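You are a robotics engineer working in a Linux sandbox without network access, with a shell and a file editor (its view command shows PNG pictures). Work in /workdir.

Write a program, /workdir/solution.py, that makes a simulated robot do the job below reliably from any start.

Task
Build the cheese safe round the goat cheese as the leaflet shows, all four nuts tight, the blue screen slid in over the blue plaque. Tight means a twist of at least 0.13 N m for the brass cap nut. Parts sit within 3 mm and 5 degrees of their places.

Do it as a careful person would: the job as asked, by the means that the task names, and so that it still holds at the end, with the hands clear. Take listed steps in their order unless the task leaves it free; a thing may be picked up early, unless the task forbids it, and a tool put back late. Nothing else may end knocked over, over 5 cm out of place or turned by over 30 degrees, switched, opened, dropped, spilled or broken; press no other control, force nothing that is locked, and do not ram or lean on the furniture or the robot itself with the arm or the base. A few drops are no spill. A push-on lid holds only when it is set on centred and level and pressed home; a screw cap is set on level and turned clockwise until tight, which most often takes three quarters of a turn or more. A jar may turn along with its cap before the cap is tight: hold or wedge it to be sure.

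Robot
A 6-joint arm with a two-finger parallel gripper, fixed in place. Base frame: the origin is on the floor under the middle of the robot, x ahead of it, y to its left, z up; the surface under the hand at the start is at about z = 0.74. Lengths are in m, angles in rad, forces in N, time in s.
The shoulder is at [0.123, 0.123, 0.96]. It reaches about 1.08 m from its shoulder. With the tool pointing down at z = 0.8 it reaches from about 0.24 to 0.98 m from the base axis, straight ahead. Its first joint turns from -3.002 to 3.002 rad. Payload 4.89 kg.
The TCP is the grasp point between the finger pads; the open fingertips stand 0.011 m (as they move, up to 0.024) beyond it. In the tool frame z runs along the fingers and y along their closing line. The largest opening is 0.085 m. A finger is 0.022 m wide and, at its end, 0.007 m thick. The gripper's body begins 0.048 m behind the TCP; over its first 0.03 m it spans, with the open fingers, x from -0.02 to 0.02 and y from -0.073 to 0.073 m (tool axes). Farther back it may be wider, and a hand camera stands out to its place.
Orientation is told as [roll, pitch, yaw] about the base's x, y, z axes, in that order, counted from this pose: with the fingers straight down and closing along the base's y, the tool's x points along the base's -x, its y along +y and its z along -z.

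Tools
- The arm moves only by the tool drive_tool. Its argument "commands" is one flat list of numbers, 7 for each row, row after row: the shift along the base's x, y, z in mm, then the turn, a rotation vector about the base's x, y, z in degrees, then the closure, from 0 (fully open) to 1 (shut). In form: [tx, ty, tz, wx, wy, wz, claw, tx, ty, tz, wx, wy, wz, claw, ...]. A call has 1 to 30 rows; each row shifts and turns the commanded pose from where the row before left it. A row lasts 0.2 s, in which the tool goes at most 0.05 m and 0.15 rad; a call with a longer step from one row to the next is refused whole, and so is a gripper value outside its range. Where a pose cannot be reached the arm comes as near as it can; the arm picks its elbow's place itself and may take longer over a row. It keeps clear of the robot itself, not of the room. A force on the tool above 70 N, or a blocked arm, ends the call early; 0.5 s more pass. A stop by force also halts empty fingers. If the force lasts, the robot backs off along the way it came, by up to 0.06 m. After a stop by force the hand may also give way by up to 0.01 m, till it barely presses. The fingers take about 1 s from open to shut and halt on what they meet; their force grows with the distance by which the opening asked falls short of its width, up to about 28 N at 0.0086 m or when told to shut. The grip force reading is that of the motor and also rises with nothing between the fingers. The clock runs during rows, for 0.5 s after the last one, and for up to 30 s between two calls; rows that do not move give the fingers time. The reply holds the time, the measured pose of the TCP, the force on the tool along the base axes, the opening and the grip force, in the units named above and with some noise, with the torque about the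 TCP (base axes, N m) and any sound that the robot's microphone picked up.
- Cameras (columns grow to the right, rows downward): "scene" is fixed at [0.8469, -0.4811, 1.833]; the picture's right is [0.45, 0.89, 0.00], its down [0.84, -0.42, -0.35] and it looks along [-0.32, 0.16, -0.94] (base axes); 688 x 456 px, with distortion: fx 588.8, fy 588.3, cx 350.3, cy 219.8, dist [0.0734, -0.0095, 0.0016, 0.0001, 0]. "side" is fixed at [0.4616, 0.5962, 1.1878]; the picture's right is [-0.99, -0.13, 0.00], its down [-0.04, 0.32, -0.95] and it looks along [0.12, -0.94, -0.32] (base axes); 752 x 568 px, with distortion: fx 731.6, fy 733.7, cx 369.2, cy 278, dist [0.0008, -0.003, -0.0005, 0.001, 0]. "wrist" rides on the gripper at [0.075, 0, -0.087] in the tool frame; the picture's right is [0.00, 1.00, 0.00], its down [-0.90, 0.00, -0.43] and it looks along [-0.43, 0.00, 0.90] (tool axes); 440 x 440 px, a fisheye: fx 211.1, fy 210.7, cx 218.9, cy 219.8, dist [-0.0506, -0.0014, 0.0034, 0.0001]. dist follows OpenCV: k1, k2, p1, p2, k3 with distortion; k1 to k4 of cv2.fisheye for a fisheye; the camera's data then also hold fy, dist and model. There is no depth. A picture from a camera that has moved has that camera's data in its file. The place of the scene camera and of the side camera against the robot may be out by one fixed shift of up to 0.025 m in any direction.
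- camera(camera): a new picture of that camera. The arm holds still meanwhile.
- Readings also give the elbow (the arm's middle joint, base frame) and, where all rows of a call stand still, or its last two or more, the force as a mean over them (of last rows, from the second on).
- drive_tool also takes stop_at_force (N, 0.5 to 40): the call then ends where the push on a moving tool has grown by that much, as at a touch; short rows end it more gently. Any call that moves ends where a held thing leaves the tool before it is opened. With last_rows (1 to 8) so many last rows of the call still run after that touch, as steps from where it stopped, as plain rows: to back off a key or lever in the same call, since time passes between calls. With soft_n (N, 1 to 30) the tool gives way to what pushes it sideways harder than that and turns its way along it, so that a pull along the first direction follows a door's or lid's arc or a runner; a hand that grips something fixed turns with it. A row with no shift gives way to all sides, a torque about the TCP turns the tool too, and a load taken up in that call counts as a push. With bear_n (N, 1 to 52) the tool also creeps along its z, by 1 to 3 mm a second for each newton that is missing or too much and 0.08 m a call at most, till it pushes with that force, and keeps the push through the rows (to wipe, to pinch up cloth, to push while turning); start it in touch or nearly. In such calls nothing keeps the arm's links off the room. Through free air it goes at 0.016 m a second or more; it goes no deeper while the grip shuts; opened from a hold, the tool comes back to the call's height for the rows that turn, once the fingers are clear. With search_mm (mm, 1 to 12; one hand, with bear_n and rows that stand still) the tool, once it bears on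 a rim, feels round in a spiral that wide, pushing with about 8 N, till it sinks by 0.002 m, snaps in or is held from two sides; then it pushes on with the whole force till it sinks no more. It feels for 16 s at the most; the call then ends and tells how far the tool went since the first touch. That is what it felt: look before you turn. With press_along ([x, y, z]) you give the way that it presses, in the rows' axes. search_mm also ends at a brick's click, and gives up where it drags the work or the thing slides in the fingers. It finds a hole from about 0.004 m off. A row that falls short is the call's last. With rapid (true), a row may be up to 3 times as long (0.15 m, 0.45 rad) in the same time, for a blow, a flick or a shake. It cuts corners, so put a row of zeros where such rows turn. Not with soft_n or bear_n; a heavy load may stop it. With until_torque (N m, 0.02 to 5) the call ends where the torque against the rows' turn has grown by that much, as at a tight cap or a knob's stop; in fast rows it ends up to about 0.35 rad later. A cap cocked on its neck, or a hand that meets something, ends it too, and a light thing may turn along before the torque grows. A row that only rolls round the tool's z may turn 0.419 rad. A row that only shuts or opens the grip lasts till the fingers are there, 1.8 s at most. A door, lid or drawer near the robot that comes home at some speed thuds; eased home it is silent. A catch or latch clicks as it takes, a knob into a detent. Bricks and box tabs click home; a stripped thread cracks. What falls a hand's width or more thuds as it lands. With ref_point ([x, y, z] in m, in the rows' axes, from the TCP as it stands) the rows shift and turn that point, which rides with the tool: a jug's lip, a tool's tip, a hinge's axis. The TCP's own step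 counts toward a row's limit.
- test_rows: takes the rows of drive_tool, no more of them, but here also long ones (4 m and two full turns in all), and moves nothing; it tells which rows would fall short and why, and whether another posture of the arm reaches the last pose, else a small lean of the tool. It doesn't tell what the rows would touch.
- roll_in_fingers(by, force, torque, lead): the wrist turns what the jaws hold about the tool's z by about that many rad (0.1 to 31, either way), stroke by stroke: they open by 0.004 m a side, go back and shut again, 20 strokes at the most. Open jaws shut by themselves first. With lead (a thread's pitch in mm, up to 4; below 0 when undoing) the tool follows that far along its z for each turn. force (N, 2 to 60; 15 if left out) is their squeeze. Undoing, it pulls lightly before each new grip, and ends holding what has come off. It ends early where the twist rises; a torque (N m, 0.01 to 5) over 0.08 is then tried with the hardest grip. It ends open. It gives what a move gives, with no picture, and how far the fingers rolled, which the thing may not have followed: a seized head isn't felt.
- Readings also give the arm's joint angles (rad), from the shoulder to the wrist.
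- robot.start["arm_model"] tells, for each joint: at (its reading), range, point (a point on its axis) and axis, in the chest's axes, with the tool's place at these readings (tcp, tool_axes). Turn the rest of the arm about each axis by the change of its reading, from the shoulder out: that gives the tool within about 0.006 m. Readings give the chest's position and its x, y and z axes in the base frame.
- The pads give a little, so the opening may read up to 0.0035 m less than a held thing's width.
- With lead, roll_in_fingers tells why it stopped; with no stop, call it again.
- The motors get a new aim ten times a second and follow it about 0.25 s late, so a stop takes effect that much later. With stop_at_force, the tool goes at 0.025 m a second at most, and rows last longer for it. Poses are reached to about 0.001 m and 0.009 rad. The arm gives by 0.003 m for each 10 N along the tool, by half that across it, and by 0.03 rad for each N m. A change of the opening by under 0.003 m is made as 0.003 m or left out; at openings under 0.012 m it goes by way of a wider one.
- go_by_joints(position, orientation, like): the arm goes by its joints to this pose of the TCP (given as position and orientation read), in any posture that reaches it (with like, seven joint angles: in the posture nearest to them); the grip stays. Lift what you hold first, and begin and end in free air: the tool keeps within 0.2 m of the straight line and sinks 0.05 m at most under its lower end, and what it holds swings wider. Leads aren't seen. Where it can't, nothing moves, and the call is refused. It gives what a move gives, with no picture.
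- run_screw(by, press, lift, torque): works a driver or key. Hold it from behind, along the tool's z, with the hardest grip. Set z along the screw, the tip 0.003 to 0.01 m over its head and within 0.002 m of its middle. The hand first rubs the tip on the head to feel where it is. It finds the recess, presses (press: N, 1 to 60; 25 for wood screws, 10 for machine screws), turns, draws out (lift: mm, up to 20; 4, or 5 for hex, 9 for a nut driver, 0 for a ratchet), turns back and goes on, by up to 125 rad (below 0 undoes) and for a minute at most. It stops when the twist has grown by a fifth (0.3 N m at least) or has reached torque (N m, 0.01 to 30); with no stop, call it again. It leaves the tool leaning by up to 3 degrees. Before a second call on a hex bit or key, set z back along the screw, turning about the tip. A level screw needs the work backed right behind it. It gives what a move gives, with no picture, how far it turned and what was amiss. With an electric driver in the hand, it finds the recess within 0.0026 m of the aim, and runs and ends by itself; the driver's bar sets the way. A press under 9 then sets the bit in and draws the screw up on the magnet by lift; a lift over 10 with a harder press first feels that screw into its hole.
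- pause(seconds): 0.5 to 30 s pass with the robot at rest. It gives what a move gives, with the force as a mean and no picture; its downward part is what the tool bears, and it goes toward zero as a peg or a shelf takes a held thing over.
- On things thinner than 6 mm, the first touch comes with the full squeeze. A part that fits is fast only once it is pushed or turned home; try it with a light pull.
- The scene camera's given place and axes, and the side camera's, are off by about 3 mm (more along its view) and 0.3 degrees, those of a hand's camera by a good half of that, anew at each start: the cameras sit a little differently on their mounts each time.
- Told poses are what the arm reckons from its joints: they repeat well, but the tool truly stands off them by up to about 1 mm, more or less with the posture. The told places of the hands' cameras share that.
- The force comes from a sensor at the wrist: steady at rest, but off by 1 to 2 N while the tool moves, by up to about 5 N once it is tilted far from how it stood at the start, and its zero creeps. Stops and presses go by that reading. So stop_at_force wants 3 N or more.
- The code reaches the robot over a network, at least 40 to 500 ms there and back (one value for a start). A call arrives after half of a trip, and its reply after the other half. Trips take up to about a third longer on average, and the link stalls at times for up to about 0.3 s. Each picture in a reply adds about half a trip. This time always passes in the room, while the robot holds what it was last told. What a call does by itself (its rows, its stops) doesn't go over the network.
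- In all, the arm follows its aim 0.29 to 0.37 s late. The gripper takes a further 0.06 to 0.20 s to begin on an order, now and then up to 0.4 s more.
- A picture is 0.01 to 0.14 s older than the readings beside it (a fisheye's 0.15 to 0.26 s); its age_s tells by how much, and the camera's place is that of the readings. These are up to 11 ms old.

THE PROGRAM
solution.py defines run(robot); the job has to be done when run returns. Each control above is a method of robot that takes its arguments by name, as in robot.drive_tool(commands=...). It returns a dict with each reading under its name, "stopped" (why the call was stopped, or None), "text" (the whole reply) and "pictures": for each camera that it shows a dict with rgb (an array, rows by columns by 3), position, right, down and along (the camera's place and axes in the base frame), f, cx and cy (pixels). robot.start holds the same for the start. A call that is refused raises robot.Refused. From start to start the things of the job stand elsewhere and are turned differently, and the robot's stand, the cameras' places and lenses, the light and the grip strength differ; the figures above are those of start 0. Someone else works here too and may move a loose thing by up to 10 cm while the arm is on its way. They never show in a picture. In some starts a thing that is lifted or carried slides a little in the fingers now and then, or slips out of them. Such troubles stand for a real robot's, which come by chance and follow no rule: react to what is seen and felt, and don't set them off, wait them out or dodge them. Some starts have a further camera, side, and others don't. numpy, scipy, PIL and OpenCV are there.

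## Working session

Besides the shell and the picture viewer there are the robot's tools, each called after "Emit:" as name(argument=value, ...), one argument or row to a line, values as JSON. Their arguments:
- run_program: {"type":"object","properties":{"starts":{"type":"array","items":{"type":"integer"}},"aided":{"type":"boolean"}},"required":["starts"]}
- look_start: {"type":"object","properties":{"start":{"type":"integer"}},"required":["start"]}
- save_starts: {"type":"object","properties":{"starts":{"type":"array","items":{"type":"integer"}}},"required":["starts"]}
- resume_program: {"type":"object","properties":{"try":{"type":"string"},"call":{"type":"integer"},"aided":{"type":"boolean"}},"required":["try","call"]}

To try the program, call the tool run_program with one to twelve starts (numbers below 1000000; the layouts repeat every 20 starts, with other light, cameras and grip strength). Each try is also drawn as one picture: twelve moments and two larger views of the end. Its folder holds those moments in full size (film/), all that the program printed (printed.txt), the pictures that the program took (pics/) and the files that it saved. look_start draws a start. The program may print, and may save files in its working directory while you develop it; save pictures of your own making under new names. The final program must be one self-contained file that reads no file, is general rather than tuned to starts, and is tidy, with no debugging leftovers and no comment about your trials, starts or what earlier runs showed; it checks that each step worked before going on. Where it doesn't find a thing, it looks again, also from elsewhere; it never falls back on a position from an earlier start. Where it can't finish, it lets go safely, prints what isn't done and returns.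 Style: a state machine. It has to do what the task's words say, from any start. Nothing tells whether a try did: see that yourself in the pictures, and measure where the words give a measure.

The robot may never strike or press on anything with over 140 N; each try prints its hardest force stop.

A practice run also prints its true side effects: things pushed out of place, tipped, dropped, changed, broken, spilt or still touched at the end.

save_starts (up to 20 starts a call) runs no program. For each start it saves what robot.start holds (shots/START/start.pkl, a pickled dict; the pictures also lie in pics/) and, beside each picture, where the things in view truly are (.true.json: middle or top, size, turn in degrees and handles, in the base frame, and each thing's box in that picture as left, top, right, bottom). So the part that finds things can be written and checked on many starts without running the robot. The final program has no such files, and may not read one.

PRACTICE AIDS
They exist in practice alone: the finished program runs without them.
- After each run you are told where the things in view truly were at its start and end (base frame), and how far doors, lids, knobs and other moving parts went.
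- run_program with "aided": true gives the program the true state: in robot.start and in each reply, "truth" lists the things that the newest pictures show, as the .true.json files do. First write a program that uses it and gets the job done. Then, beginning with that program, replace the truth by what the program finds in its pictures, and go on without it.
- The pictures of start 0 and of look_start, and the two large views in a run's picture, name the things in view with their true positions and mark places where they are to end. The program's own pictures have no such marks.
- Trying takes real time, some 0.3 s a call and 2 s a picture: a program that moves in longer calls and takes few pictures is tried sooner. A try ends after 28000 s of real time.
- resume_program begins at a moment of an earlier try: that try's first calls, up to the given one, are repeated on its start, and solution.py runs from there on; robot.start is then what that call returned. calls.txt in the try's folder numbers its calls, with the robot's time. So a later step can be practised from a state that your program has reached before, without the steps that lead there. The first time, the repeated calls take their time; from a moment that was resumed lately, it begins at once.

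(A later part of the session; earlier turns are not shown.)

```bash
cd /workdir && cat src/40_detect.py src/50_arm.py
```

```text
# ---------------------------------------------------------------- finding things

def surface(views, kind, points):
    """How much these points look like a kind of surface, from -1 to 1, and 0 where no view shows them."""
    total, weight = 0.0, 0.01
    for view in views:
        pixels = view.project(points)
        steepness = np.clip(unit(view.eye - points)[..., 2], 0, 1)
        trust = sample(view.clear, pixels) * view.framed(pixels) * steepness ** 4
        total = total + trust * (2 * sample(view.map_of(kind), pixels) - 1)
        weight = weight + trust
    return (total / weight).astype(np.float32)


def plan_grid(centre, half, step, z):
    offsets = np.arange(-round(half / step), round(half / step) + 1) * step
    xs, ys = np.meshgrid(centre[0] + offsets, centre[1] + offsets, indexing='ij')
    return np.dstack([xs, ys, np.full_like(xs, z)])


def peaks(scores, least, spacing):
    """The indices of the local maxima above a level, best first."""
    found = np.argwhere((scores == ndimage.maximum_filter(scores, 2 * spacing + 1)) & (scores > least))
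    kept = []
    for index in sorted(map(tuple, found), key=lambda index: -scores[index]):
        if all(np.hypot(index[0] - i, index[1] - j) > spacing for i, j in kept):
            kept.append(index)
    return kept


def spots(xs, ys):
    return np.array(list(itertools.product(xs, ys)), float)


def ring(radius, count=12):
    return np.array([radius * heading(angle)[:2] for angle in np.arange(count) * 2 * np.pi / count])


def frame(half, count=4):
    side = spots(np.linspace(-half, half, count + 1)[:-1], [-half])
    return np.vstack([side @ level(0, 0, 0, k * QUARTER)[:2, :2].T for k in range(4)])


def search(views, probes, centre, half, floor, step, yaws=(0.0,), least=0.5):
    """Slides and turns a pattern over the table. Returns (score, pose) pairs, best first.

    A probe is (kind of surface, height in mm, spots in mm, weight); a negative weight asks for anything else.
    """
    margin = int(max(np.linalg.norm(probe[2], axis=1).max() for probe in probes) * MM / step) + 2
    size = 2 * round(half / step) + 1
    maps = [surface(views, kind, plan_grid(centre, (size // 2 + margin) * step, step, floor + z * MM))
            for kind, z, _, _ in probes]
    best, best_yaw = np.full((size, size), -9.0, np.float32), np.zeros((size, size))
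    for yaw in yaws:
        scores = np.zeros((size, size), np.float32)
        for values, (_, _, places, weight) in zip(maps, probes):
            cells = np.round(places @ level(0, 0, 0, yaw)[:2, :2].T * MM / step).astype(int) + margin
            scores += sum(values[i:i + size, j:j + size] for i, j in cells) * np.float32(weight / len(cells))
        best_yaw[scores > best] = yaw
        best = np.maximum(best, scores)
    best = cv2.GaussianBlur(best, (0, 0), 0.7) / sum(abs(probe[3]) for probe in probes)
    grid = plan_grid(centre, size // 2 * step, step, floor)
    return [(best[index], level(*grid[index], best_yaw[index])) for index in peaks(best, least, int(0.014 / step) + 1)]


def turns(degrees, period=360):
    return np.arange(0, period, degrees) * DEG


def nearest_view(views, where):
    """The view that looks most steeply down on a place that it shows."""
    point = where[:3, 3] + UP * 0.02
    return max(views, key=lambda view: unit(view.eye - point)[2] + view.sees(point[None])[0])


def find_base(views, centre, half, floor):
    """The base's pose, to within a quarter turn."""
    probes = [('straw', 19, frame(43), 2), ('straw', 19, frame(58), -1), ('oak', 18, frame(60), 1),
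              ('oak', 18, frame(97, 6), 1), ('oak', 8, frame(116, 6), -0.5)]
    for _, where in search(views, probes, centre, half, floor, 5 * MM, turns(5, 90), 0.45)[:1]:
        where, share = fit([nearest_view(views, where)], BASE, where, reaches=(7, 5, 3, 2))
        if share > 0.5:
            return where
    return None


def find_roof(views, centre, half, floor):
    probes = [('pine', 8, frame(96, 6), 2), ('pine', 8, frame(58), 1), ('pine', 8, frame(110, 6), -1)]
    for _, where in search(views, probes, centre, half, floor, 5 * MM, turns(4, 90), 0.45)[:1]:
        view = nearest_view(views, where)
        where, _ = fit([view], Shape(ROOF.solids[:1], 'wood'), where, reaches=(8, 5, 3, 2))
        slot = np.array([(x, -PITCH, 8) for x in range(-60, 61, 10)]) * MM
        sides = [where @ level(0, 0, 0, k * QUARTER) for k in range(4)]
        marks = [surface(views, 'pine', carry(side, slot)).mean() for side in sides]
        where, share = fit([view], ROOF, sides[np.argmin(marks)], reaches=(3, 2))
        if share > 0.5 and np.sort(marks)[1] - min(marks) > 0.4:
            return where
    return None


def rack_slot(rack, slot):
    return rack @ level(0, RACK_SLOTS[slot] * MM, 5 * MM)


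def find_rack(views, centre, half, floor, filled):
    """The rack's pose; filled tells which slots hold a screen, the last one being the blue screen's."""
    rails = range(-60, 61, 15)
    probes = [('dark', 32, np.vstack([frame(70), frame(40)]), 2), ('dark', 16, frame(92), -1)]
    if any(filled[:3]):
        probes.append(('pine', 124, spots(rails, [y for y, full in zip(RACK_SLOTS[:3], filled) if full]), 1.5))
    if filled[3]:
        probes += [('blue', 121, spots(rails, RACK_SLOTS[3:]), 1), ('blue', 155, spots((-15, 0, 15), RACK_SLOTS[3:]), 0.5)]
    for _, where in search(views, probes, centre, half, floor, 5 * MM, turns(6), 0.1)[:1]:
        yaws = yaw_of(where) + np.arange(-8, 9) * DEG
        for _, where in search(views, probes, where[:3, 3], 0.014, floor, 2 * MM, yaws, 0.3)[:1]:
            return where
    return None


def find_leaflet(views, centre, half, floor):
    probes = []
    for up, drawn, blank, weight in ((45, (-118, -101, -84, 80, 103, 126), (-180, -155, -45, 25, 45, 160, 185), 2),
                                     (125, (-155, -52, 52), (-103, 103, 135, 165), 1),
                                     (205, (-155, -52, 25, 52, 80, 155), (-108,), 0.5)):
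        y, z = -94 + up * np.cos(55 * DEG), up * np.sin(55 * DEG)
        probes += [('print', z, spots(drawn, (y - 7, y + 7)), weight), ('table', z, spots(blank, (y - 7, y + 7)), weight)]
    yaws = bearing(centre) - QUARTER + np.arange(-48, 49, 4) * DEG
    found = search(views, probes, centre, half, floor, 8 * MM, yaws, 0.55)
    return found[0][1] if found else None


def distinct(poses, spacing):
    """The poses without those that lie close to an earlier one."""
    kept = []
    for where in poses:
        if all(apart(where, other) > spacing for other in kept):
            kept.append(where)
    return kept


def find_nuts(views, centre, half, floor):
    probes = [('brass', 12, np.vstack([ring(3, 6), [(0, 0)]]), 2), ('brass', 12, ring(20), -1)]
    found = [(unit(view.eye - where[:3, 3])[2], where) for view in views
             for _, where in search([view], probes, centre, half, floor, 2.5 * MM, least=0.3)[:8]]
    return distinct([where for _, where in sorted(found, key=lambda pair: -pair[0])], 0.017)


def find_cheese(views, centre, half, floor, ground='table'):
    probes = [('rind', 32, np.vstack([ring(10, 6), ring(20)]), 2), (ground, 10, ring(40, 16), 1)]
    for _, where in search(views, probes, centre, half, floor, 3 * MM, least=0.45)[:1]:
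        return where
    return None


def find_bores(view, centre, half, floor):
    """Dark dots in oak at the height of a standing post's top."""
    step = 1.25 * MM
    grid = plan_grid(centre, half, step, floor + 124 * MM)
    pixels = view.project(grid)
    light, oak = sample(view.map_of('light'), pixels), sample(view.map_of('oak'), pixels)
    radius = np.hypot(*np.mgrid[-8:9, -8:9]) * step
    core, rim = (zone.astype(np.float32) / zone.sum() for zone in (radius < 2.1 * MM, (radius > 6 * MM) & (radius < 9.5 * MM)))
    darkest_rim = cv2.erode(light, (rim > 0).astype(np.uint8))
    scores = (1 - cv2.filter2D(light, -1, core) / np.maximum(darkest_rim, 0.05)) * cv2.filter2D(oak, -1, rim) ** 2
    scores *= sample(view.clear, pixels) * view.framed(pixels) * (unit(view.eye - grid)[..., 2] > 0.55)
    return [level(*grid[index][:2], floor) for index in peaks(scores, 0.1, 12)[:16]]


def groove_turn(views, where):
    """Turns a post's pose so that the grooves face its x and y. Returns it and how clear that is."""
    marks = []
    for side in (where @ level(0, 0, 0, k * QUARTER) for k in range(4)):
        groove = carry(side, np.array([(x, y, 124) for x in (12, 13.5) for y in (-2, 0, 2)]) * MM)
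        beside = carry(side, np.array([(12.5, -8.5, 124), (12.5, 8.5, 124), (8, 0, 124)]) * MM)
        marks.append(np.mean([np.linalg.norm(np.log(view.colours(groove) + 0.05) - np.log(view.colours(beside) + 0.05).mean(axis=0),
                                             axis=1).mean() for view in views]))
    pairs = [min(marks[k], marks[(k + 1) % 4]) - max(marks[(k + 2) % 4], marks[(k + 3) % 4]) for k in range(4)]
    return where @ level(0, 0, 0, np.argmax(pairs) * QUARTER), max(pairs)


def fit_post(view, where):
    """A standing post's pose from its bore's place. Returns it, the share of edges met and how clear its grooves are."""
    options = [where @ level(0, 0, 0, yaw) for yaw in turns(6, 90)]
    top = Shape(POST_BODY, None, rectangle(0, 0, 15, 15, 124, 'any'))
    sets = [Edges(view, top, option) for option in options]
    scores = [edges.score(inverse(view.camera) @ option) if len(edges.points) > 5 else -1 for edges, option in zip(sets, options)]
    where, _ = fit([view], POST_BLANK, options[np.argmax(scores)], reaches=(3, 2))
    where, clarity = groove_turn([view], where)
    where, share = fit([view], POST, where, reaches=(2,))
    return where, share, clarity


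def find_posts(views, centre, half, floor):
    """The poses of the standing posts."""
    body = np.array([(x, y, z) for x, y in ring(7, 4) for z in (25, 50, 75, 100, 122)]) * MM
    found = []
    for where in [bore for view in views for bore in find_bores(view, centre, half, floor)]:
        points = carry(where, body)
        showing = [view for view in views if view.sees(points).all()]
        if not showing or any(apart(where, other) < 0.02 for other in found):
            continue
        if min(sample(view.map_of('wood'), view.project(points)).mean() for view in showing) > 0.7:
            where, share, _ = fit_post(nearest_view(showing, where), where)
            if share > 0.55:
                found.append(where)
    return found


def plaque_mark(view, side, others):
    """How much cooler in colour the middle of the base's -y side is than its ends, or None if that is hidden."""
    warmths = []
    for xs in (range(-28, 29, 4), [*range(-72, -47, 4), *range(48, 73, 4)]):
        face = carry(side, np.array([(x, -104.5, z) for x in xs for z in (8, 11)]) * MM)
        seen = view.sees(face, others)
        if seen.mean() < 0.3:
            return None
        colours = view.colours(face[seen]) + 0.02
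        warmths.append(np.log(colours[:, 0] / colours[:, 2]).mean())
    return warmths[1] - warmths[0]


# ---------------------------------------------------------------- the arm

AXIS = np.array([0.06, 0.0])
SHOULDER_HEIGHT, ARM_LENGTH, WRIST_OFFSET, WRIST_LINK, TOOL_LENGTH = 0.96, 0.817, 0.1335, 0.1, 0.242
TWIST_LIMIT = 2.9


def swing_at(place):
    """The first joint's angle with the wrist over this place."""
    offset = place[:2] - AXIS
    return bearing(offset) - np.arcsin(WRIST_OFFSET / max(np.linalg.norm(offset), 0.2))


def wrist_of(tool):
    return tool[:3, 3] - TOOL_LENGTH * tool[:3, 2]


def twist_of(tool):
    """The last joint's angle."""
    side = heading(swing_at(wrist_of(tool)) + QUARTER)
    return np.arctan2(side @ tool[:3, 0], side @ tool[:3, 1])


def lean_of(tool):
    """The turn, in its own axes, by which a tool leans from pointing down."""
    return turn_of(inverse(tool_down(tool[:3, 3], yaw_of(tool))) @ tool)


def stretch_of(tool):
    """The share of its length to which the arm is stretched."""
    wrist = wrist_of(tool)
    side = heading(swing_at(wrist) + QUARTER)
    joint = wrist - WRIST_OFFSET * side - WRIST_LINK * unit(np.cross(tool[:3, 2], side))
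    return np.linalg.norm(joint - (*AXIS, SHOULDER_HEIGHT)) / ARM_LENGTH


def attainable(tool):
    return abs(twist_of(tool)) < TWIST_LIMIT and 0.27 < stretch_of(tool) < 0.985


def within_reach(tool):
    """The pose, leaning outward as far as the arm needs to get there."""
    axis = heading(bearing(tool[:2, 3] - AXIS) - QUARTER)
    leaning = tool.copy()
    for angle in np.arange(0, 45, 0.5) * DEG:
        leaning[:3, :3] = pose(turn=axis * angle)[:3, :3] @ tool[:3, :3]
        if stretch_of(leaning) < 0.985:
            break
    return leaning


def between(start, goal, share):
    """A pose on the straight way between two poses."""
    change = inverse(start) @ goal
    return start @ pose(share * change[:3, 3], share * turn_of(change))


def swung(start, goal, share):
    """A pose on an arc round the arm's axis that keeps the last joint within its range."""
    def terms(tool):
        offset = tool[:2, 3] - AXIS
        twist = twist_of(tool)
        slip = wrap(swing_at(tool[:3, 3]) - yaw_of(tool) - twist)
        return np.array([np.linalg.norm(offset), bearing(offset), tool[2, 3], twist + slip, *lean_of(tool)])

    radius, angle, z, twist, *lean = terms(start) * (1 - share) + terms(goal) * share
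    place = np.array([*AXIS, z]) + radius * heading(angle)
    return tool_down(place, swing_at(place) - twist) @ pose(turn=lean)


def way(path, start, goal, step, eased=True):
    """Poses along a path, at most a step apart, that start and end gently."""
    coarse = [path(start, goal, share) for share in np.linspace(0, 1, 9)]
    changes = [inverse(a) @ b for a, b in zip(coarse, coarse[1:])]
    length = 8 * max(max(np.linalg.norm(change[:3, 3]) / step, np.linalg.norm(turn_of(change)) / 0.135) for change in changes)
    count = int(length) + 1
    speeds = np.array([0.3, 0.7] + [1.0] * (count - 1) + [0.7, 0.3] if eased and count > 1 else [1.0] * count)
    return [path(start, goal, share) for share in np.cumsum(speeds) / speeds.sum()]


class Setback(Exception):
    """A step did not go as planned."""


class Arm:
    """Moves the tool through poses and keeps the newest readings."""

    def __init__(self, robot):
        self.robot, self.reading = robot, robot.start
        self.aim, self.closure = self.told, 0.0

    @property
    def told(self):
        turn = Rotation.from_euler('xyz', self.reading['orientation']).as_rotvec()
        return pose(self.reading['position'], turn) @ DOWN

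    @property
    def opening(self):
        return self.reading['gripper_width']

    def send(self, poses, **options):
        """One call with a row for each pose. Returns why it was stopped, if it was."""
        stations = [self.aim] + poses
        rows = [[*((b - a)[:3, 3] / MM), *(turn_of(b @ inverse(a)) / DEG), self.closure] for a, b in zip(stations, poses)]
        self.reading = self.robot.drive_tool(commands=np.round(rows, 4).ravel().tolist(), **options)
        return self.reading['stopped']

    def drive(self, poses, **options):
        """Goes through these poses. Tells whether it got there without the touch that the options ask for."""
        for first in range(0, len(poses), 30):
            start, batch = self.aim, poses[first:first + 30]
            stopped = self.send(batch, **options)
            if stopped and "row's line" in stopped:
                line = (batch[-1] - start)[:3, 3]
                self.aim = between(start, batch[-1], (self.told - start)[:3, 3] @ line / max(line @ line, 1e-12))
                return False
            if stopped:
                self.aim = self.told
                raise Setback(stopped)
            self.aim = batch[-1]
        self.resync()
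        return True

    def resync(self):
        """Rows are relative, so the commanded pose is only known through where the tool comes to rest."""
        change = inverse(self.aim) @ self.told
        far = np.linalg.norm(change[:3, 3]) > 1.5 * MM or np.linalg.norm(turn_of(change)) > 0.01
        self.aim = between(self.aim, self.told, 1.0 if far else 0.3)

    def follow(self, poses):
        self.drive(poses + poses[-1:])

    def move(self, goal, step=0.04):
        self.follow(way(between, self.aim, goal, step))

    def rise(self, by, step=0.015):
        self.move(within_reach(shifted(self.aim, UP * by)), step)

    def creep(self, goal, force=4, step=2 * MM):
        """Goes slowly and stops at a touch. Tells whether the goal was reached without one."""
        return self.drive(way(between, self.aim, goal, step, eased=False), stop_at_force=force)

    def settle(self, goal, tip):
        """Corrects the pose in small steps, so that a point given in the tool's frame comes to lie as at the goal."""
        for attempt in range(4):
            told = self.told
            turn, miss = turn_of(goal @ inverse(told)), carry(goal, tip) - carry(told, tip)
            if attempt < 2 and np.abs(turn).max() > 0.0055:
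                self.move(goal @ inverse(told) @ self.aim, 5 * MM)
            elif np.abs(miss[:2]).max() > 0.55 * MM or abs(miss[2]) > 1.5 * MM:
                self.move(shifted(self.aim, miss), 5 * MM)
            else:
                break

    def feel_in(self, width):
        """Bears down and feels round in a spiral, this many mm wide, for a way in."""
        self.send([self.aim], bear_n=7, search_mm=width, press_along=[0, 0, -1])
        self.aim = self.told

    def wipe(self, shift):
        """Goes slowly sideways while bearing down."""
        for poses in np.array_split(way(between, self.aim, shifted(self.aim, shift), 1.2 * MM, eased=False), 3):
            self.send(list(poses), bear_n=9)
            self.aim = poses[-1]
        self.aim = self.told

    def roll(self, **options):
        """Turns what lies between the fingers. Returns how far, and whether the twist asked for was reached."""
        self.reading = self.robot.roll_in_fingers(**options)
        self.aim = self.told
        return abs(self.reading['fingers rolled']), 'rose to the torque' in (self.reading['stopped'] or '')

    def route(self, goal, height):
        """Poses that rise to a height, swing over the goal and sink to it."""
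        above_start, above_goal = (shifted(where, UP * max(height - where[2, 3], 0)) for where in (self.aim, goal))
        poses = []
        for path, start, end in ((between, self.aim, above_start), (swung, above_start, above_goal), (between, above_goal, goal)):
            if not np.allclose(start, end, atol=1e-4):
                poses += way(lambda *ends: within_reach(path(*ends)), start, end, 0.044)
        return poses or [goal]

    def set_opening(self, opening):
        self.closure = float(np.interp(opening / MM, (0, 8.4, 17.1, 25.2, 42.3, 64.4, 85), (1, 0.9, 0.8, 0.7, 0.5, 0.25, 0)))

    def grip(self, opening):
        self.set_opening(opening)
        self.drive([self.aim] * 3)


class HandCamera:
    """Takes pictures and places them in the frame of the arm's own readings."""

    def __init__(self, arm):
        self.arm, self.mount, self.white, self.errors = arm, MOUNT, None, []

    def shoot(self):
        picture = self.arm.robot.camera(camera='wrist')['pictures']['wrist']
        tool, told = camera_of(picture) @ inverse(MOUNT), self.arm.told
        self.errors.append([*(tool - told)[:3, 3], *turn_of(tool @ inverse(told))])
        return picture, self.arm.opening

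    def develop(self, picture, opening):
        error = np.mean(self.errors, axis=0)
        given = camera_of(picture) @ inverse(MOUNT)
        tool = pose(turn=-error[3:]) @ given
        tool[:3, 3] = given[:3, 3] - error[:3]
        view = View(picture, tool, opening, self.mount, self.white)
        self.white = view.white
        return view

    def look(self):
        return self.develop(*self.shoot())
```

```bash
cd /workdir && cat src/60_kinds.py; sed -n 1,290p src/70_job.py
```

```text
# ---------------------------------------------------------------- the kinds of parts

LEANS = (0, -12, 12, -24, 24)
ROUND = tuple(turns(15))


class Part:
    """A kind of part: how it is found, held and put in. Lengths are in mm."""

    symmetry = (0.0,)  # turns that leave it looking the same
    squeeze = 0        # the opening asked while it is held
    offsets = (0,)     # places along its x at which it may be gripped
    sides = (0.0,)     # turns of the hand about it
    leeway = 4         # how far it may slide in the fingers before it is gripped anew
    seated = 2.2       # the height over its seat at which it counts as put in
    is_watched = True  # whether the hand camera can tell how it lies in the fingers

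    def holds(self):
        """Pairs of a cost and the tool's pose in the part's frame, cheapest first."""
        pad = fingertip(self.width * MM) - self.bite / 2 * MM
        options = [(abs(lean) / 6 + abs(x) / 15,
                    tool_down((x * MM, 0, (self.tips + self.bite / 2 + abs(lean) / 8) * MM), side)
                    @ pose(turn=(0, lean * DEG, 0)) @ pose((0, 0, -pad)))
                   for lean, x, side in itertools.product(LEANS, self.offsets, self.sides)]
        return sorted(options, key=lambda option: option[0])

    def refine(self, view, where, others):
        """Its exact pose from a close view, or None if it is not there."""
        spreads = ON_TABLE[:5] + (1e-6 if self.symmetry is ROUND else 0.1,)
        where, share = fit([view], self.shape, where, spreads, others, (4, 3, 2))
        return where if share > 0.55 else None


class Post(Part):
    name, shape = 'post', POST
    seen_held = Shape(POST_BODY, 'any', POST.marks)
    width, wide, tips, bite = 30, 48, 91, 33
    sides = tuple(turns(90))
    entry, leeway = 140, 10
    seats = [level(i * PITCH * MM, j * PITCH * MM, 14 * MM, k * QUARTER) for k, (i, j) in enumerate(CORNERS)]

    def find(self, views, centre, half, floor):
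        return find_posts(views, centre, half, floor)

    def refine(self, view, where, others):
        where, share, clarity = fit_post(view, where)
        return where if share > 0.6 else None


class Cheese(Part):
    name, shape = 'cheese', CHEESE
    seen_held = Shape(CHEESE.solids, 'blue')
    width, wide, tips, bite = 53, 80, 6, 22
    symmetry, squeeze = ROUND, 49.5
    entry, seated, is_watched = 0, 26, False
    seats = [level(0, 0, 18 * MM)]

    def find(self, views, centre, half, floor):
        return [where for where in [find_cheese(views, centre, half, floor)] if where is not None]

    def refine(self, view, where, others):
        where = find_cheese([view], where[:3, 3], 0.02, where[2, 3], 'straw' if where[2, 3] > TABLE + 0.01 else 'table')
        return None if where is None else fit([view], CHEESE, where, ON_TABLE[:5] + (1e-6,), others, (6, 4, 3, 2))[0]


class FlyScreen(Part):
    name, shape = 'fly screen', FLY_SCREEN
    seen_held = Shape([PANE], 'any', rectangle(0, 0, 68.5, 3, 119, 'any'))
    width, wide, tips, bite = 6, 19, 95, 24
    symmetry, offsets = (0.0, np.pi), (0, -44)
    entry, seated, is_watched = 120, 26, False
    seats = [level(0, 0, 0, k * QUARTER) @ level(0, -PITCH * MM, 18 * MM) for k in (1, 2, 3)]

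    def find(self, views, centre, half, floor):
        return []

    def refine(self, view, where, others):
        where, share = fit([view], self.shape, where, (MM, 3 * MM, 0.5 * MM, 1e-6, 1e-6, 0.03), others, (3, 2))
        return where if share > 0.7 else None

    def seek(self, view, where):
        """Slides a rough pose along the top rail until both ends match."""
        where, _ = fit([view], self.shape, where, (MM, 3 * MM, 0.5 * MM, 1e-6, 1e-6, 0.03), (), (4, 3, 2))
        ends = Edges(view, Shape(self.shape.solids, None, self.shape.marks[1:4:2]), where, spacing=1, hidden_too=True)
        options = [where @ level(x * MM, 0, 0) for x in range(-30, 31)]
        scores = ndimage.uniform_filter1d([ends.score(inverse(view.camera) @ option) for option in options], 3)
        return options[np.argmax(scores)]


class Roof(Part):
    name, shape = 'roof', ROOF
    seen_held = Shape(ROOF.solids[:1], 'any', ROOF_SLOT + [edge for i, j in CORNERS for edge in circle(i * PITCH, j * PITCH, 3.5, 8, 'dark')])
    width, wide, tips, bite = 18, 45, 12, 22
    sides = (0.0, np.pi)
    entry, seated = 16, 3
    seats = [level(0, 0, 138 * MM)]

    def find(self, views, centre, half, floor):
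        return [where for where in [find_roof(views, centre, half, floor)] if where is not None]


class Nut(Part):
    name, shape = 'nut', NUT
    seen_held = NUT
    width, wide, tips, bite = 18, 36, 3.5, 14
    symmetry = ROUND
    entry, seated = 8, 7
    seats = [level(i * PITCH * MM, j * PITCH * MM, 146 * MM) for i, j in CORNERS]

    def find(self, views, centre, half, floor):
        return find_nuts(views, centre, half, floor)


class BlueScreen(FlyScreen):
    name, shape = 'blue screen', BLUE_SCREEN
    seen_held = Shape([PANE, TAB], 'blue', BLUE_SCREEN.marks)
    tips, bite = 133, 25
    offsets = (0,)
    entry = 128
    seats = [level(0, -PITCH * MM, 18 * MM)]


POSTS, CHEESES, FLY_SCREENS, ROOFS, NUTS, BLUE_SCREENS = ORDER = Post(), Cheese(), FlyScreen(), Roof(), Nut(), BlueScreen()


# ---------------------------------------------------------------- the job

State = enum.Enum('State', 'FIND_BASE CALIBRATE SURVEY FIND_PLAQUE CHOOSE LOCATE GRASP LIFT ALIGN INSERT SLIDE_IN '
                           'RELEASE FASTEN VERIFY PARK SQUARE_UP RECOVER INSPECT GIVE_UP END')

HEADROOM = 0.195  # over the table; clears everything but the leaflet
TIGHT = 0.22      # N m
PATIENCE = 12     # setbacks allowed between one part and the next


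class Job:
    """The state machine. Each state is a method that returns the next state."""

    def __init__(self, robot):
        self.arm = Arm(robot)
        self.camera = HandCamera(self.arm)
        self.floor = TABLE
        self.base = self.rack = self.leaflet = self.ground = None
        self.is_oriented = False
        self.loose = {part: [] for part in ORDER}
        self.fitted = {part: {} for part in ORDER}
        self.part = self.where = self.slot = self.seat = None
        self.held = self.gripped = None
        self.setbacks = 0

    def run(self):
        state = State.FIND_BASE
        while state is not State.END:
            state = self.step(state)

    def step(self, state):
        try:
            return getattr(self, state.name.lower())()
        except (Setback, self.arm.robot.Refused) as reason:
            return State.END if state is State.GIVE_UP else self.retry(State.RECOVER, reason)

    def retry(self, state, reason):
        """Counts a setback and goes on with this state, unless there have been too many."""
        print(f'{self.part.name if self.part else "base"}: {reason}')
        self.setbacks += 1
        return state if self.setbacks <= PATIENCE else State.GIVE_UP

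    # ------------------------------------------------ what is known

    def safe(self):
        """The base and the parts put on it, as (shape, pose) pairs."""
        return [(BASE_WITH_RODS, self.base)] + [(part.shape, self.base @ seat) for part in ORDER for seat in self.fitted[part].values()]

    def things(self):
        """Everything on the table but the part that is being fetched."""
        furniture = [(shape, where) for shape, where in ((RACK, self.rack), (LEAFLET, self.leaflet)) if where is not None]
        return self.safe() + furniture + [(part.shape, where) for part in ORDER for where in self.loose[part]]

    def open_seats(self, part):
        return [slot for slot in range(len(part.seats)) if slot not in self.fitted[part]]

    def next_part(self):
        return next((part for part in ORDER if self.open_seats(part)), None)

    def on_safe(self, where):
        return np.abs((inverse(self.base) @ where)[:2, 3]).max() < 0.11

    def in_rack(self, where):
        return self.rack is not None and apart(where, self.rack) < 0.075

    def spot(self, part, views, centre, half):
        """The parts of a kind that stand on the table in these views."""
        safe = self.safe()
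        return [where for where in part.find(views, centre, half, self.floor) if not self.on_safe(where)
                and any(view.sees(carry(where, [part.shape.middle]), safe)[0] for view in views)]

    def track_rack(self, views, centre, half):
        """Finds the rack again and moves the screens in it along."""
        screens = [(part, index) for part in (FLY_SCREENS, BLUE_SCREENS) for index, where in enumerate(self.loose[part]) if self.in_rack(where)]
        places = [(inverse(self.rack) @ self.loose[part][index])[1, 3] / MM for part, index in screens]
        slots = [int(np.argmin(np.abs(np.subtract(RACK_SLOTS, place)))) for place in places]
        rack = find_rack(views, centre, half, self.floor, [slot in slots or self.rack is None for slot in range(4)])
        if rack is not None:
            if self.rack is None:
                self.loose[FLY_SCREENS], self.loose[BLUE_SCREENS] = [rack_slot(rack, slot) for slot in range(3)], [rack_slot(rack, 3)]
            for (part, index), slot in zip(screens, slots):
                self.loose[part][index] = rack_slot(rack, slot)
            self.rack = rack

    def track_safe(self, view, others=()):
        """Refines the base's pose from a view of it or of its roof. Tells whether it was seen."""
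        spreads = (3 * MM, 3 * MM, 0.5 * MM, 1e-6, 1e-6, 0.03)
        shape, seat = (ROOF, self.fitted[ROOFS][0]) if self.fitted[ROOFS] else (BASE, np.eye(4))
        hiding = [thing for thing in self.safe()[1:] if thing[0] is not shape] + list(others)
        where, share = fit([view], shape, self.base @ seat, spreads, hiding, (4, 3, 2))
        if share > 0.6:
            self.base = where @ inverse(seat)
        return share > 0.6

    def refind_safe(self):
        """Looks for the safe from above, where it was and round about."""
        view = self.look_down(self.base[:3, 3], 0.32)
        if self.track_safe(view):
            return
        seat = self.fitted[ROOFS].get(0)
        found = (find_base([view], self.base[:3, 3], 0.15, self.floor) if seat is None
                 else find_roof([view], self.base[:3, 3], 0.15, self.floor + seat[2, 3]))
        if found is None:
            raise Setback('the safe is not seen')
        self.base = level(*found[:2, 3], self.floor, yaw_of(self.base) + wrap(yaw_of(found) - yaw_of(self.base), QUARTER))

    # ------------------------------------------------ planning

    def effort(self, tool, opening, things):
        """How awkward it is to bring the hand straight down to a pose; infinite if that cannot be done."""
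        hand = gripper_shape(opening * MM)
        if not attainable(tool) or carry(tool, np.vstack([hand.points, WRIST.points]))[:, 2].min() < self.floor + 1.5 * MM:
            return np.inf
        room = min(gap((shape, shifted(tool, UP * rise)), things, 0.015) for shape in (hand, WRIST) for rise in (0, 0.03, 0.07))
        return np.inf if room < 2.5 * MM else (0.015 - room) / (3 * MM) + abs(twist_of(tool)) / 3

    def plan(self):
        """The cheapest way to take the part and put it in: its pose as it is taken, the hold, the slot and the seat.

        Where no hold serves for both, there is no slot, and the part is to be parked and gripped anew.
        """
        part, things = self.part, self.things()
        best, detour = (np.inf,), 20
        for cost, hold in part.holds():
            if cost >= best[0]:
                break
            alike = [self.where @ level(0, 0, 0, turn) for turn in part.symmetry]
            pick, where = min(((self.effort(where @ hold, part.wide, things), where) for where in alike), key=lambda pair: pair[0])
            if cost + pick >= best[0]:
                continue
            if cost + pick + detour < best[0]:
                best = (cost + pick + detour, where, hold, None, None)
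            for slot, turn in itertools.product(self.open_seats(part), part.symmetry):
                seat = part.seats[slot] @ level(0, 0, 0, turn)
                total = cost + pick + self.effort(self.base @ seat @ hold, part.width + 10, things)
                if total < best[0]:
                    best = (total, where, hold, slot, seat)
        return best[1:]

    def parking_place(self, lane):
        """An upright pose for the held part, with room round it and for a lane along its x on the table."""
        places = plan_grid(self.base[:3, 3], 0.6, 0.02, self.floor + 0.01).reshape(-1, 3)
        reach = np.linalg.norm(places[:, :2], axis=1)
        places, shape, things = places[(reach > 0.42) & (reach < 0.8)], self.part.shape, self.things()
        room = np.min([solid.distance(carry(inverse(where), places)) for other, where in things for solid in other.solids]
                      + [0.02 - self.ground.distance(places)], axis=0)
        merit = np.minimum(room, shape.radius + 0.05) - 0.05 * np.linalg.norm(places - self.arm.aim[:3, 3], axis=1)

        def cost(where):
            ends = [where @ level(x, 0, 0) for x in {-lane / 2, lane / 2}]
            space = min(min(gap((shape, end), things, 0.06), 0.04 - self.ground.distance(carry(end, shape.points)).max()) for end in ends)
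            if space < 0.012:
                return np.inf
            return max(self.effort(end @ inverse(self.held), self.part.wide, things) for end in ends) - space / (10 * MM)

        for place in places[np.argsort(-merit)[:40:2]]:
            best = min((level(*place[:2], self.floor, yaw) for yaw in turns(15)), key=cost)
            if cost(best) < 3:
                return best
        raise Setback('there is no room to put it down')

    # ------------------------------------------------ moving and looking

    def look(self):
        return self.camera.look()

    def near_leaflet(self, tool):
        load = [(gripper_shape(WIDEST), tool), (WRIST, tool)] + ([] if self.held is None else [(self.part.shape, tool @ self.held)])
        return self.leaflet is not None and min(gap(thing, [(LEAFLET, self.leaflet)]) for thing in load) < 0.025

    def cruising_height(self):
        """The tool's height at which it and its load pass over the things on the table."""
        if self.held is None:
            return self.floor + HEADROOM + 0.025
        points = carry(self.held, self.part.shape.points)
        hanging = np.linalg.norm(points, axis=1) + 0.01 if isinstance(self.part, FlyScreen) else points[:, 2]
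        return self.floor + HEADROOM + hanging.max()

    def travel(self, goal):
        height = self.cruising_height()
        poses = self.arm.route(goal, height)
        if any(self.near_leaflet(tool) for tool in poses if tool[2, 3] > height - MM):
            poses = self.arm.route(goal, height + 0.11)
        self.arm.follow(poses)

    def look_down(self, place, height, yaw=None):
        """A picture from over a place, with the tool at least this high over the table."""
        tool = tool_down((place[0], place[1], self.floor + height), bearing(place) if yaw is None else yaw)
        while self.near_leaflet(within_reach(tool)):
            tool = shifted(tool, UP * 0.03)
        self.travel(tool)
        return self.look()

    # ------------------------------------------------ the part in the hand

    def holding(self):
        return abs(self.arm.opening / MM - self.part.width) < 2.5

    def check_hold(self, view):
        """Updates the part's pose in the hand. Tells whether it is still held well enough to be put in."""
        if not self.holding():
            raise Setback('it has left the fingers')
        if self.part.is_watched:
            self.held = fit_held(view, self.part.seen_held, self.held)[0]
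        change = self.held @ inverse(self.gripped)
        return np.linalg.norm(change[:3, 3]) < self.part.leeway * MM and np.linalg.norm(turn_of(change)) < 5 * DEG

    def tool_at(self, height, nudge=(0, 0)):
        """The tool's pose that has the held part this many mm over its seat."""
        return self.base @ self.seat @ level(*np.multiply((*nudge, height), MM)) @ inverse(self.held)

    def height(self):
        """How many mm the held part is over its seat."""
        return (inverse(self.base @ self.seat) @ self.arm.told @ self.held)[2, 3] / MM

    def aim_at(self, height, nudge=(0, 0)):
        self.arm.settle(self.tool_at(height, nudge), self.held[:3, 3])

    def measure(self):
        """Looks at the held part and at the safe. Tells whether the hold is good and whether the safe was seen."""
        view = self.look()
        is_held_well = self.check_hold(view)
        return is_held_well, self.track_safe(view, [(self.part.shape, view.tool @ self.held)]) or self.part is ROOFS

    def lower(self):
        """Goes straight down until the part touches, slowly where it may. Tells whether it is on its seat."""
        for mark, step in ((self.part.entry - 17, 1), (8, 3), (-5, 1)):
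            if -5 <= mark < self.height() - 1:
                if not self.arm.creep(shifted(self.arm.aim, UP * (mark - self.height()) * MM), 3.5, step * MM):
                    break
        if not self.holding():
            raise Setback('it has left the fingers')
        return self.height() < self.part.seated

    def back_off(self, height, nudge=(0, 0)):
        """Rises to a height over the seat, looks where the safe is now and aims anew."""
        self.arm.rise((height - self.height()) * MM)
        view = self.look()
        self.track_safe(view, [(self.part.shape, view.tool @ self.held)])
        self.aim_at(height, nudge)

    def let_go(self, opening):
        self.arm.grip(opening * MM)
        self.held = None
        self.arm.rise(0.04)

    # ------------------------------------------------ states

    def find_base(self):
        for station in [self.arm.aim[:3, 3]] + [0.6 * heading(angle) for angle in (-0.6, 0.1, -1.2, 0.7)]:
            self.base = find_base([self.look_down(station, 0.38)], station, 0.6, self.floor)
            if self.base is not None:
                return State.CALIBRATE
        return State.GIVE_UP

    def calibrate(self):
        """Measures the base, the table's height and the hand camera's place on the tool."""
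        self.travel(tool_down(self.base[:3, 3] + UP * 0.32, bearing(self.base[:3, 3])))
        shots = [self.camera.shoot()]
        base = find_base([self.camera.develop(*shots[0])], self.base[:3, 3], 0.15, self.floor)
        if base is None:
            return self.retry(State.FIND_BASE, 'it is not where it was')
        for twist in (135, 45, -45, -135):
            self.arm.follow(self.arm.route(tool_down(base[:3, 3] + UP * 0.19, swing_at(base[:3, 3]) - twist * DEG), 0))
            shots.append(self.camera.shoot())
        mount, base, share = calibrate([self.camera.develop(*shot) for shot in shots], base)
        if share < 0.8:
            return self.retry(State.FIND_BASE, 'its pictures do not agree')
        self.camera.mount, self.base, self.floor = mount, base, base[2, 3]
        return State.SURVEY

    def survey(self):
        """Looks over the table, from more places as long as something is missing."""
        centre, views = self.base[:3, 3], []
        radius = np.clip(np.linalg.norm(centre[:2]) + 0.1, 0.55, 0.72)
        wanted = [part for part in ORDER if self.open_seats(part)]
        for outward, sweep in ((0, (0.55, 0, -0.55)), (-0.17, (-0.9, -0.3, 0.3, 0.9)), (0.13, (0.8, 0.3, -0.3, -0.8))):
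            views += [self.look_down((radius + outward) * heading(bearing(centre) + turn), 0.38) for turn in sweep]
            if self.leaflet is None:
                self.leaflet = find_leaflet(views, centre + 0.3 * heading(bearing(centre)), 0.35, self.floor)
            self.track_rack(views, centre, 0.6)
            for part in wanted:
                if not isinstance(part, FlyScreen):
                    self.loose[part] = self.spot(part, views, centre, 0.65)
            if all(len(self.loose[part]) >= len(self.open_seats(part)) for part in wanted):
                break
        if self.ground is None:
            corners = np.vstack([carry(where, shape.points) for shape, where in self.things() if shape not in (NUT, LEAFLET)])
```

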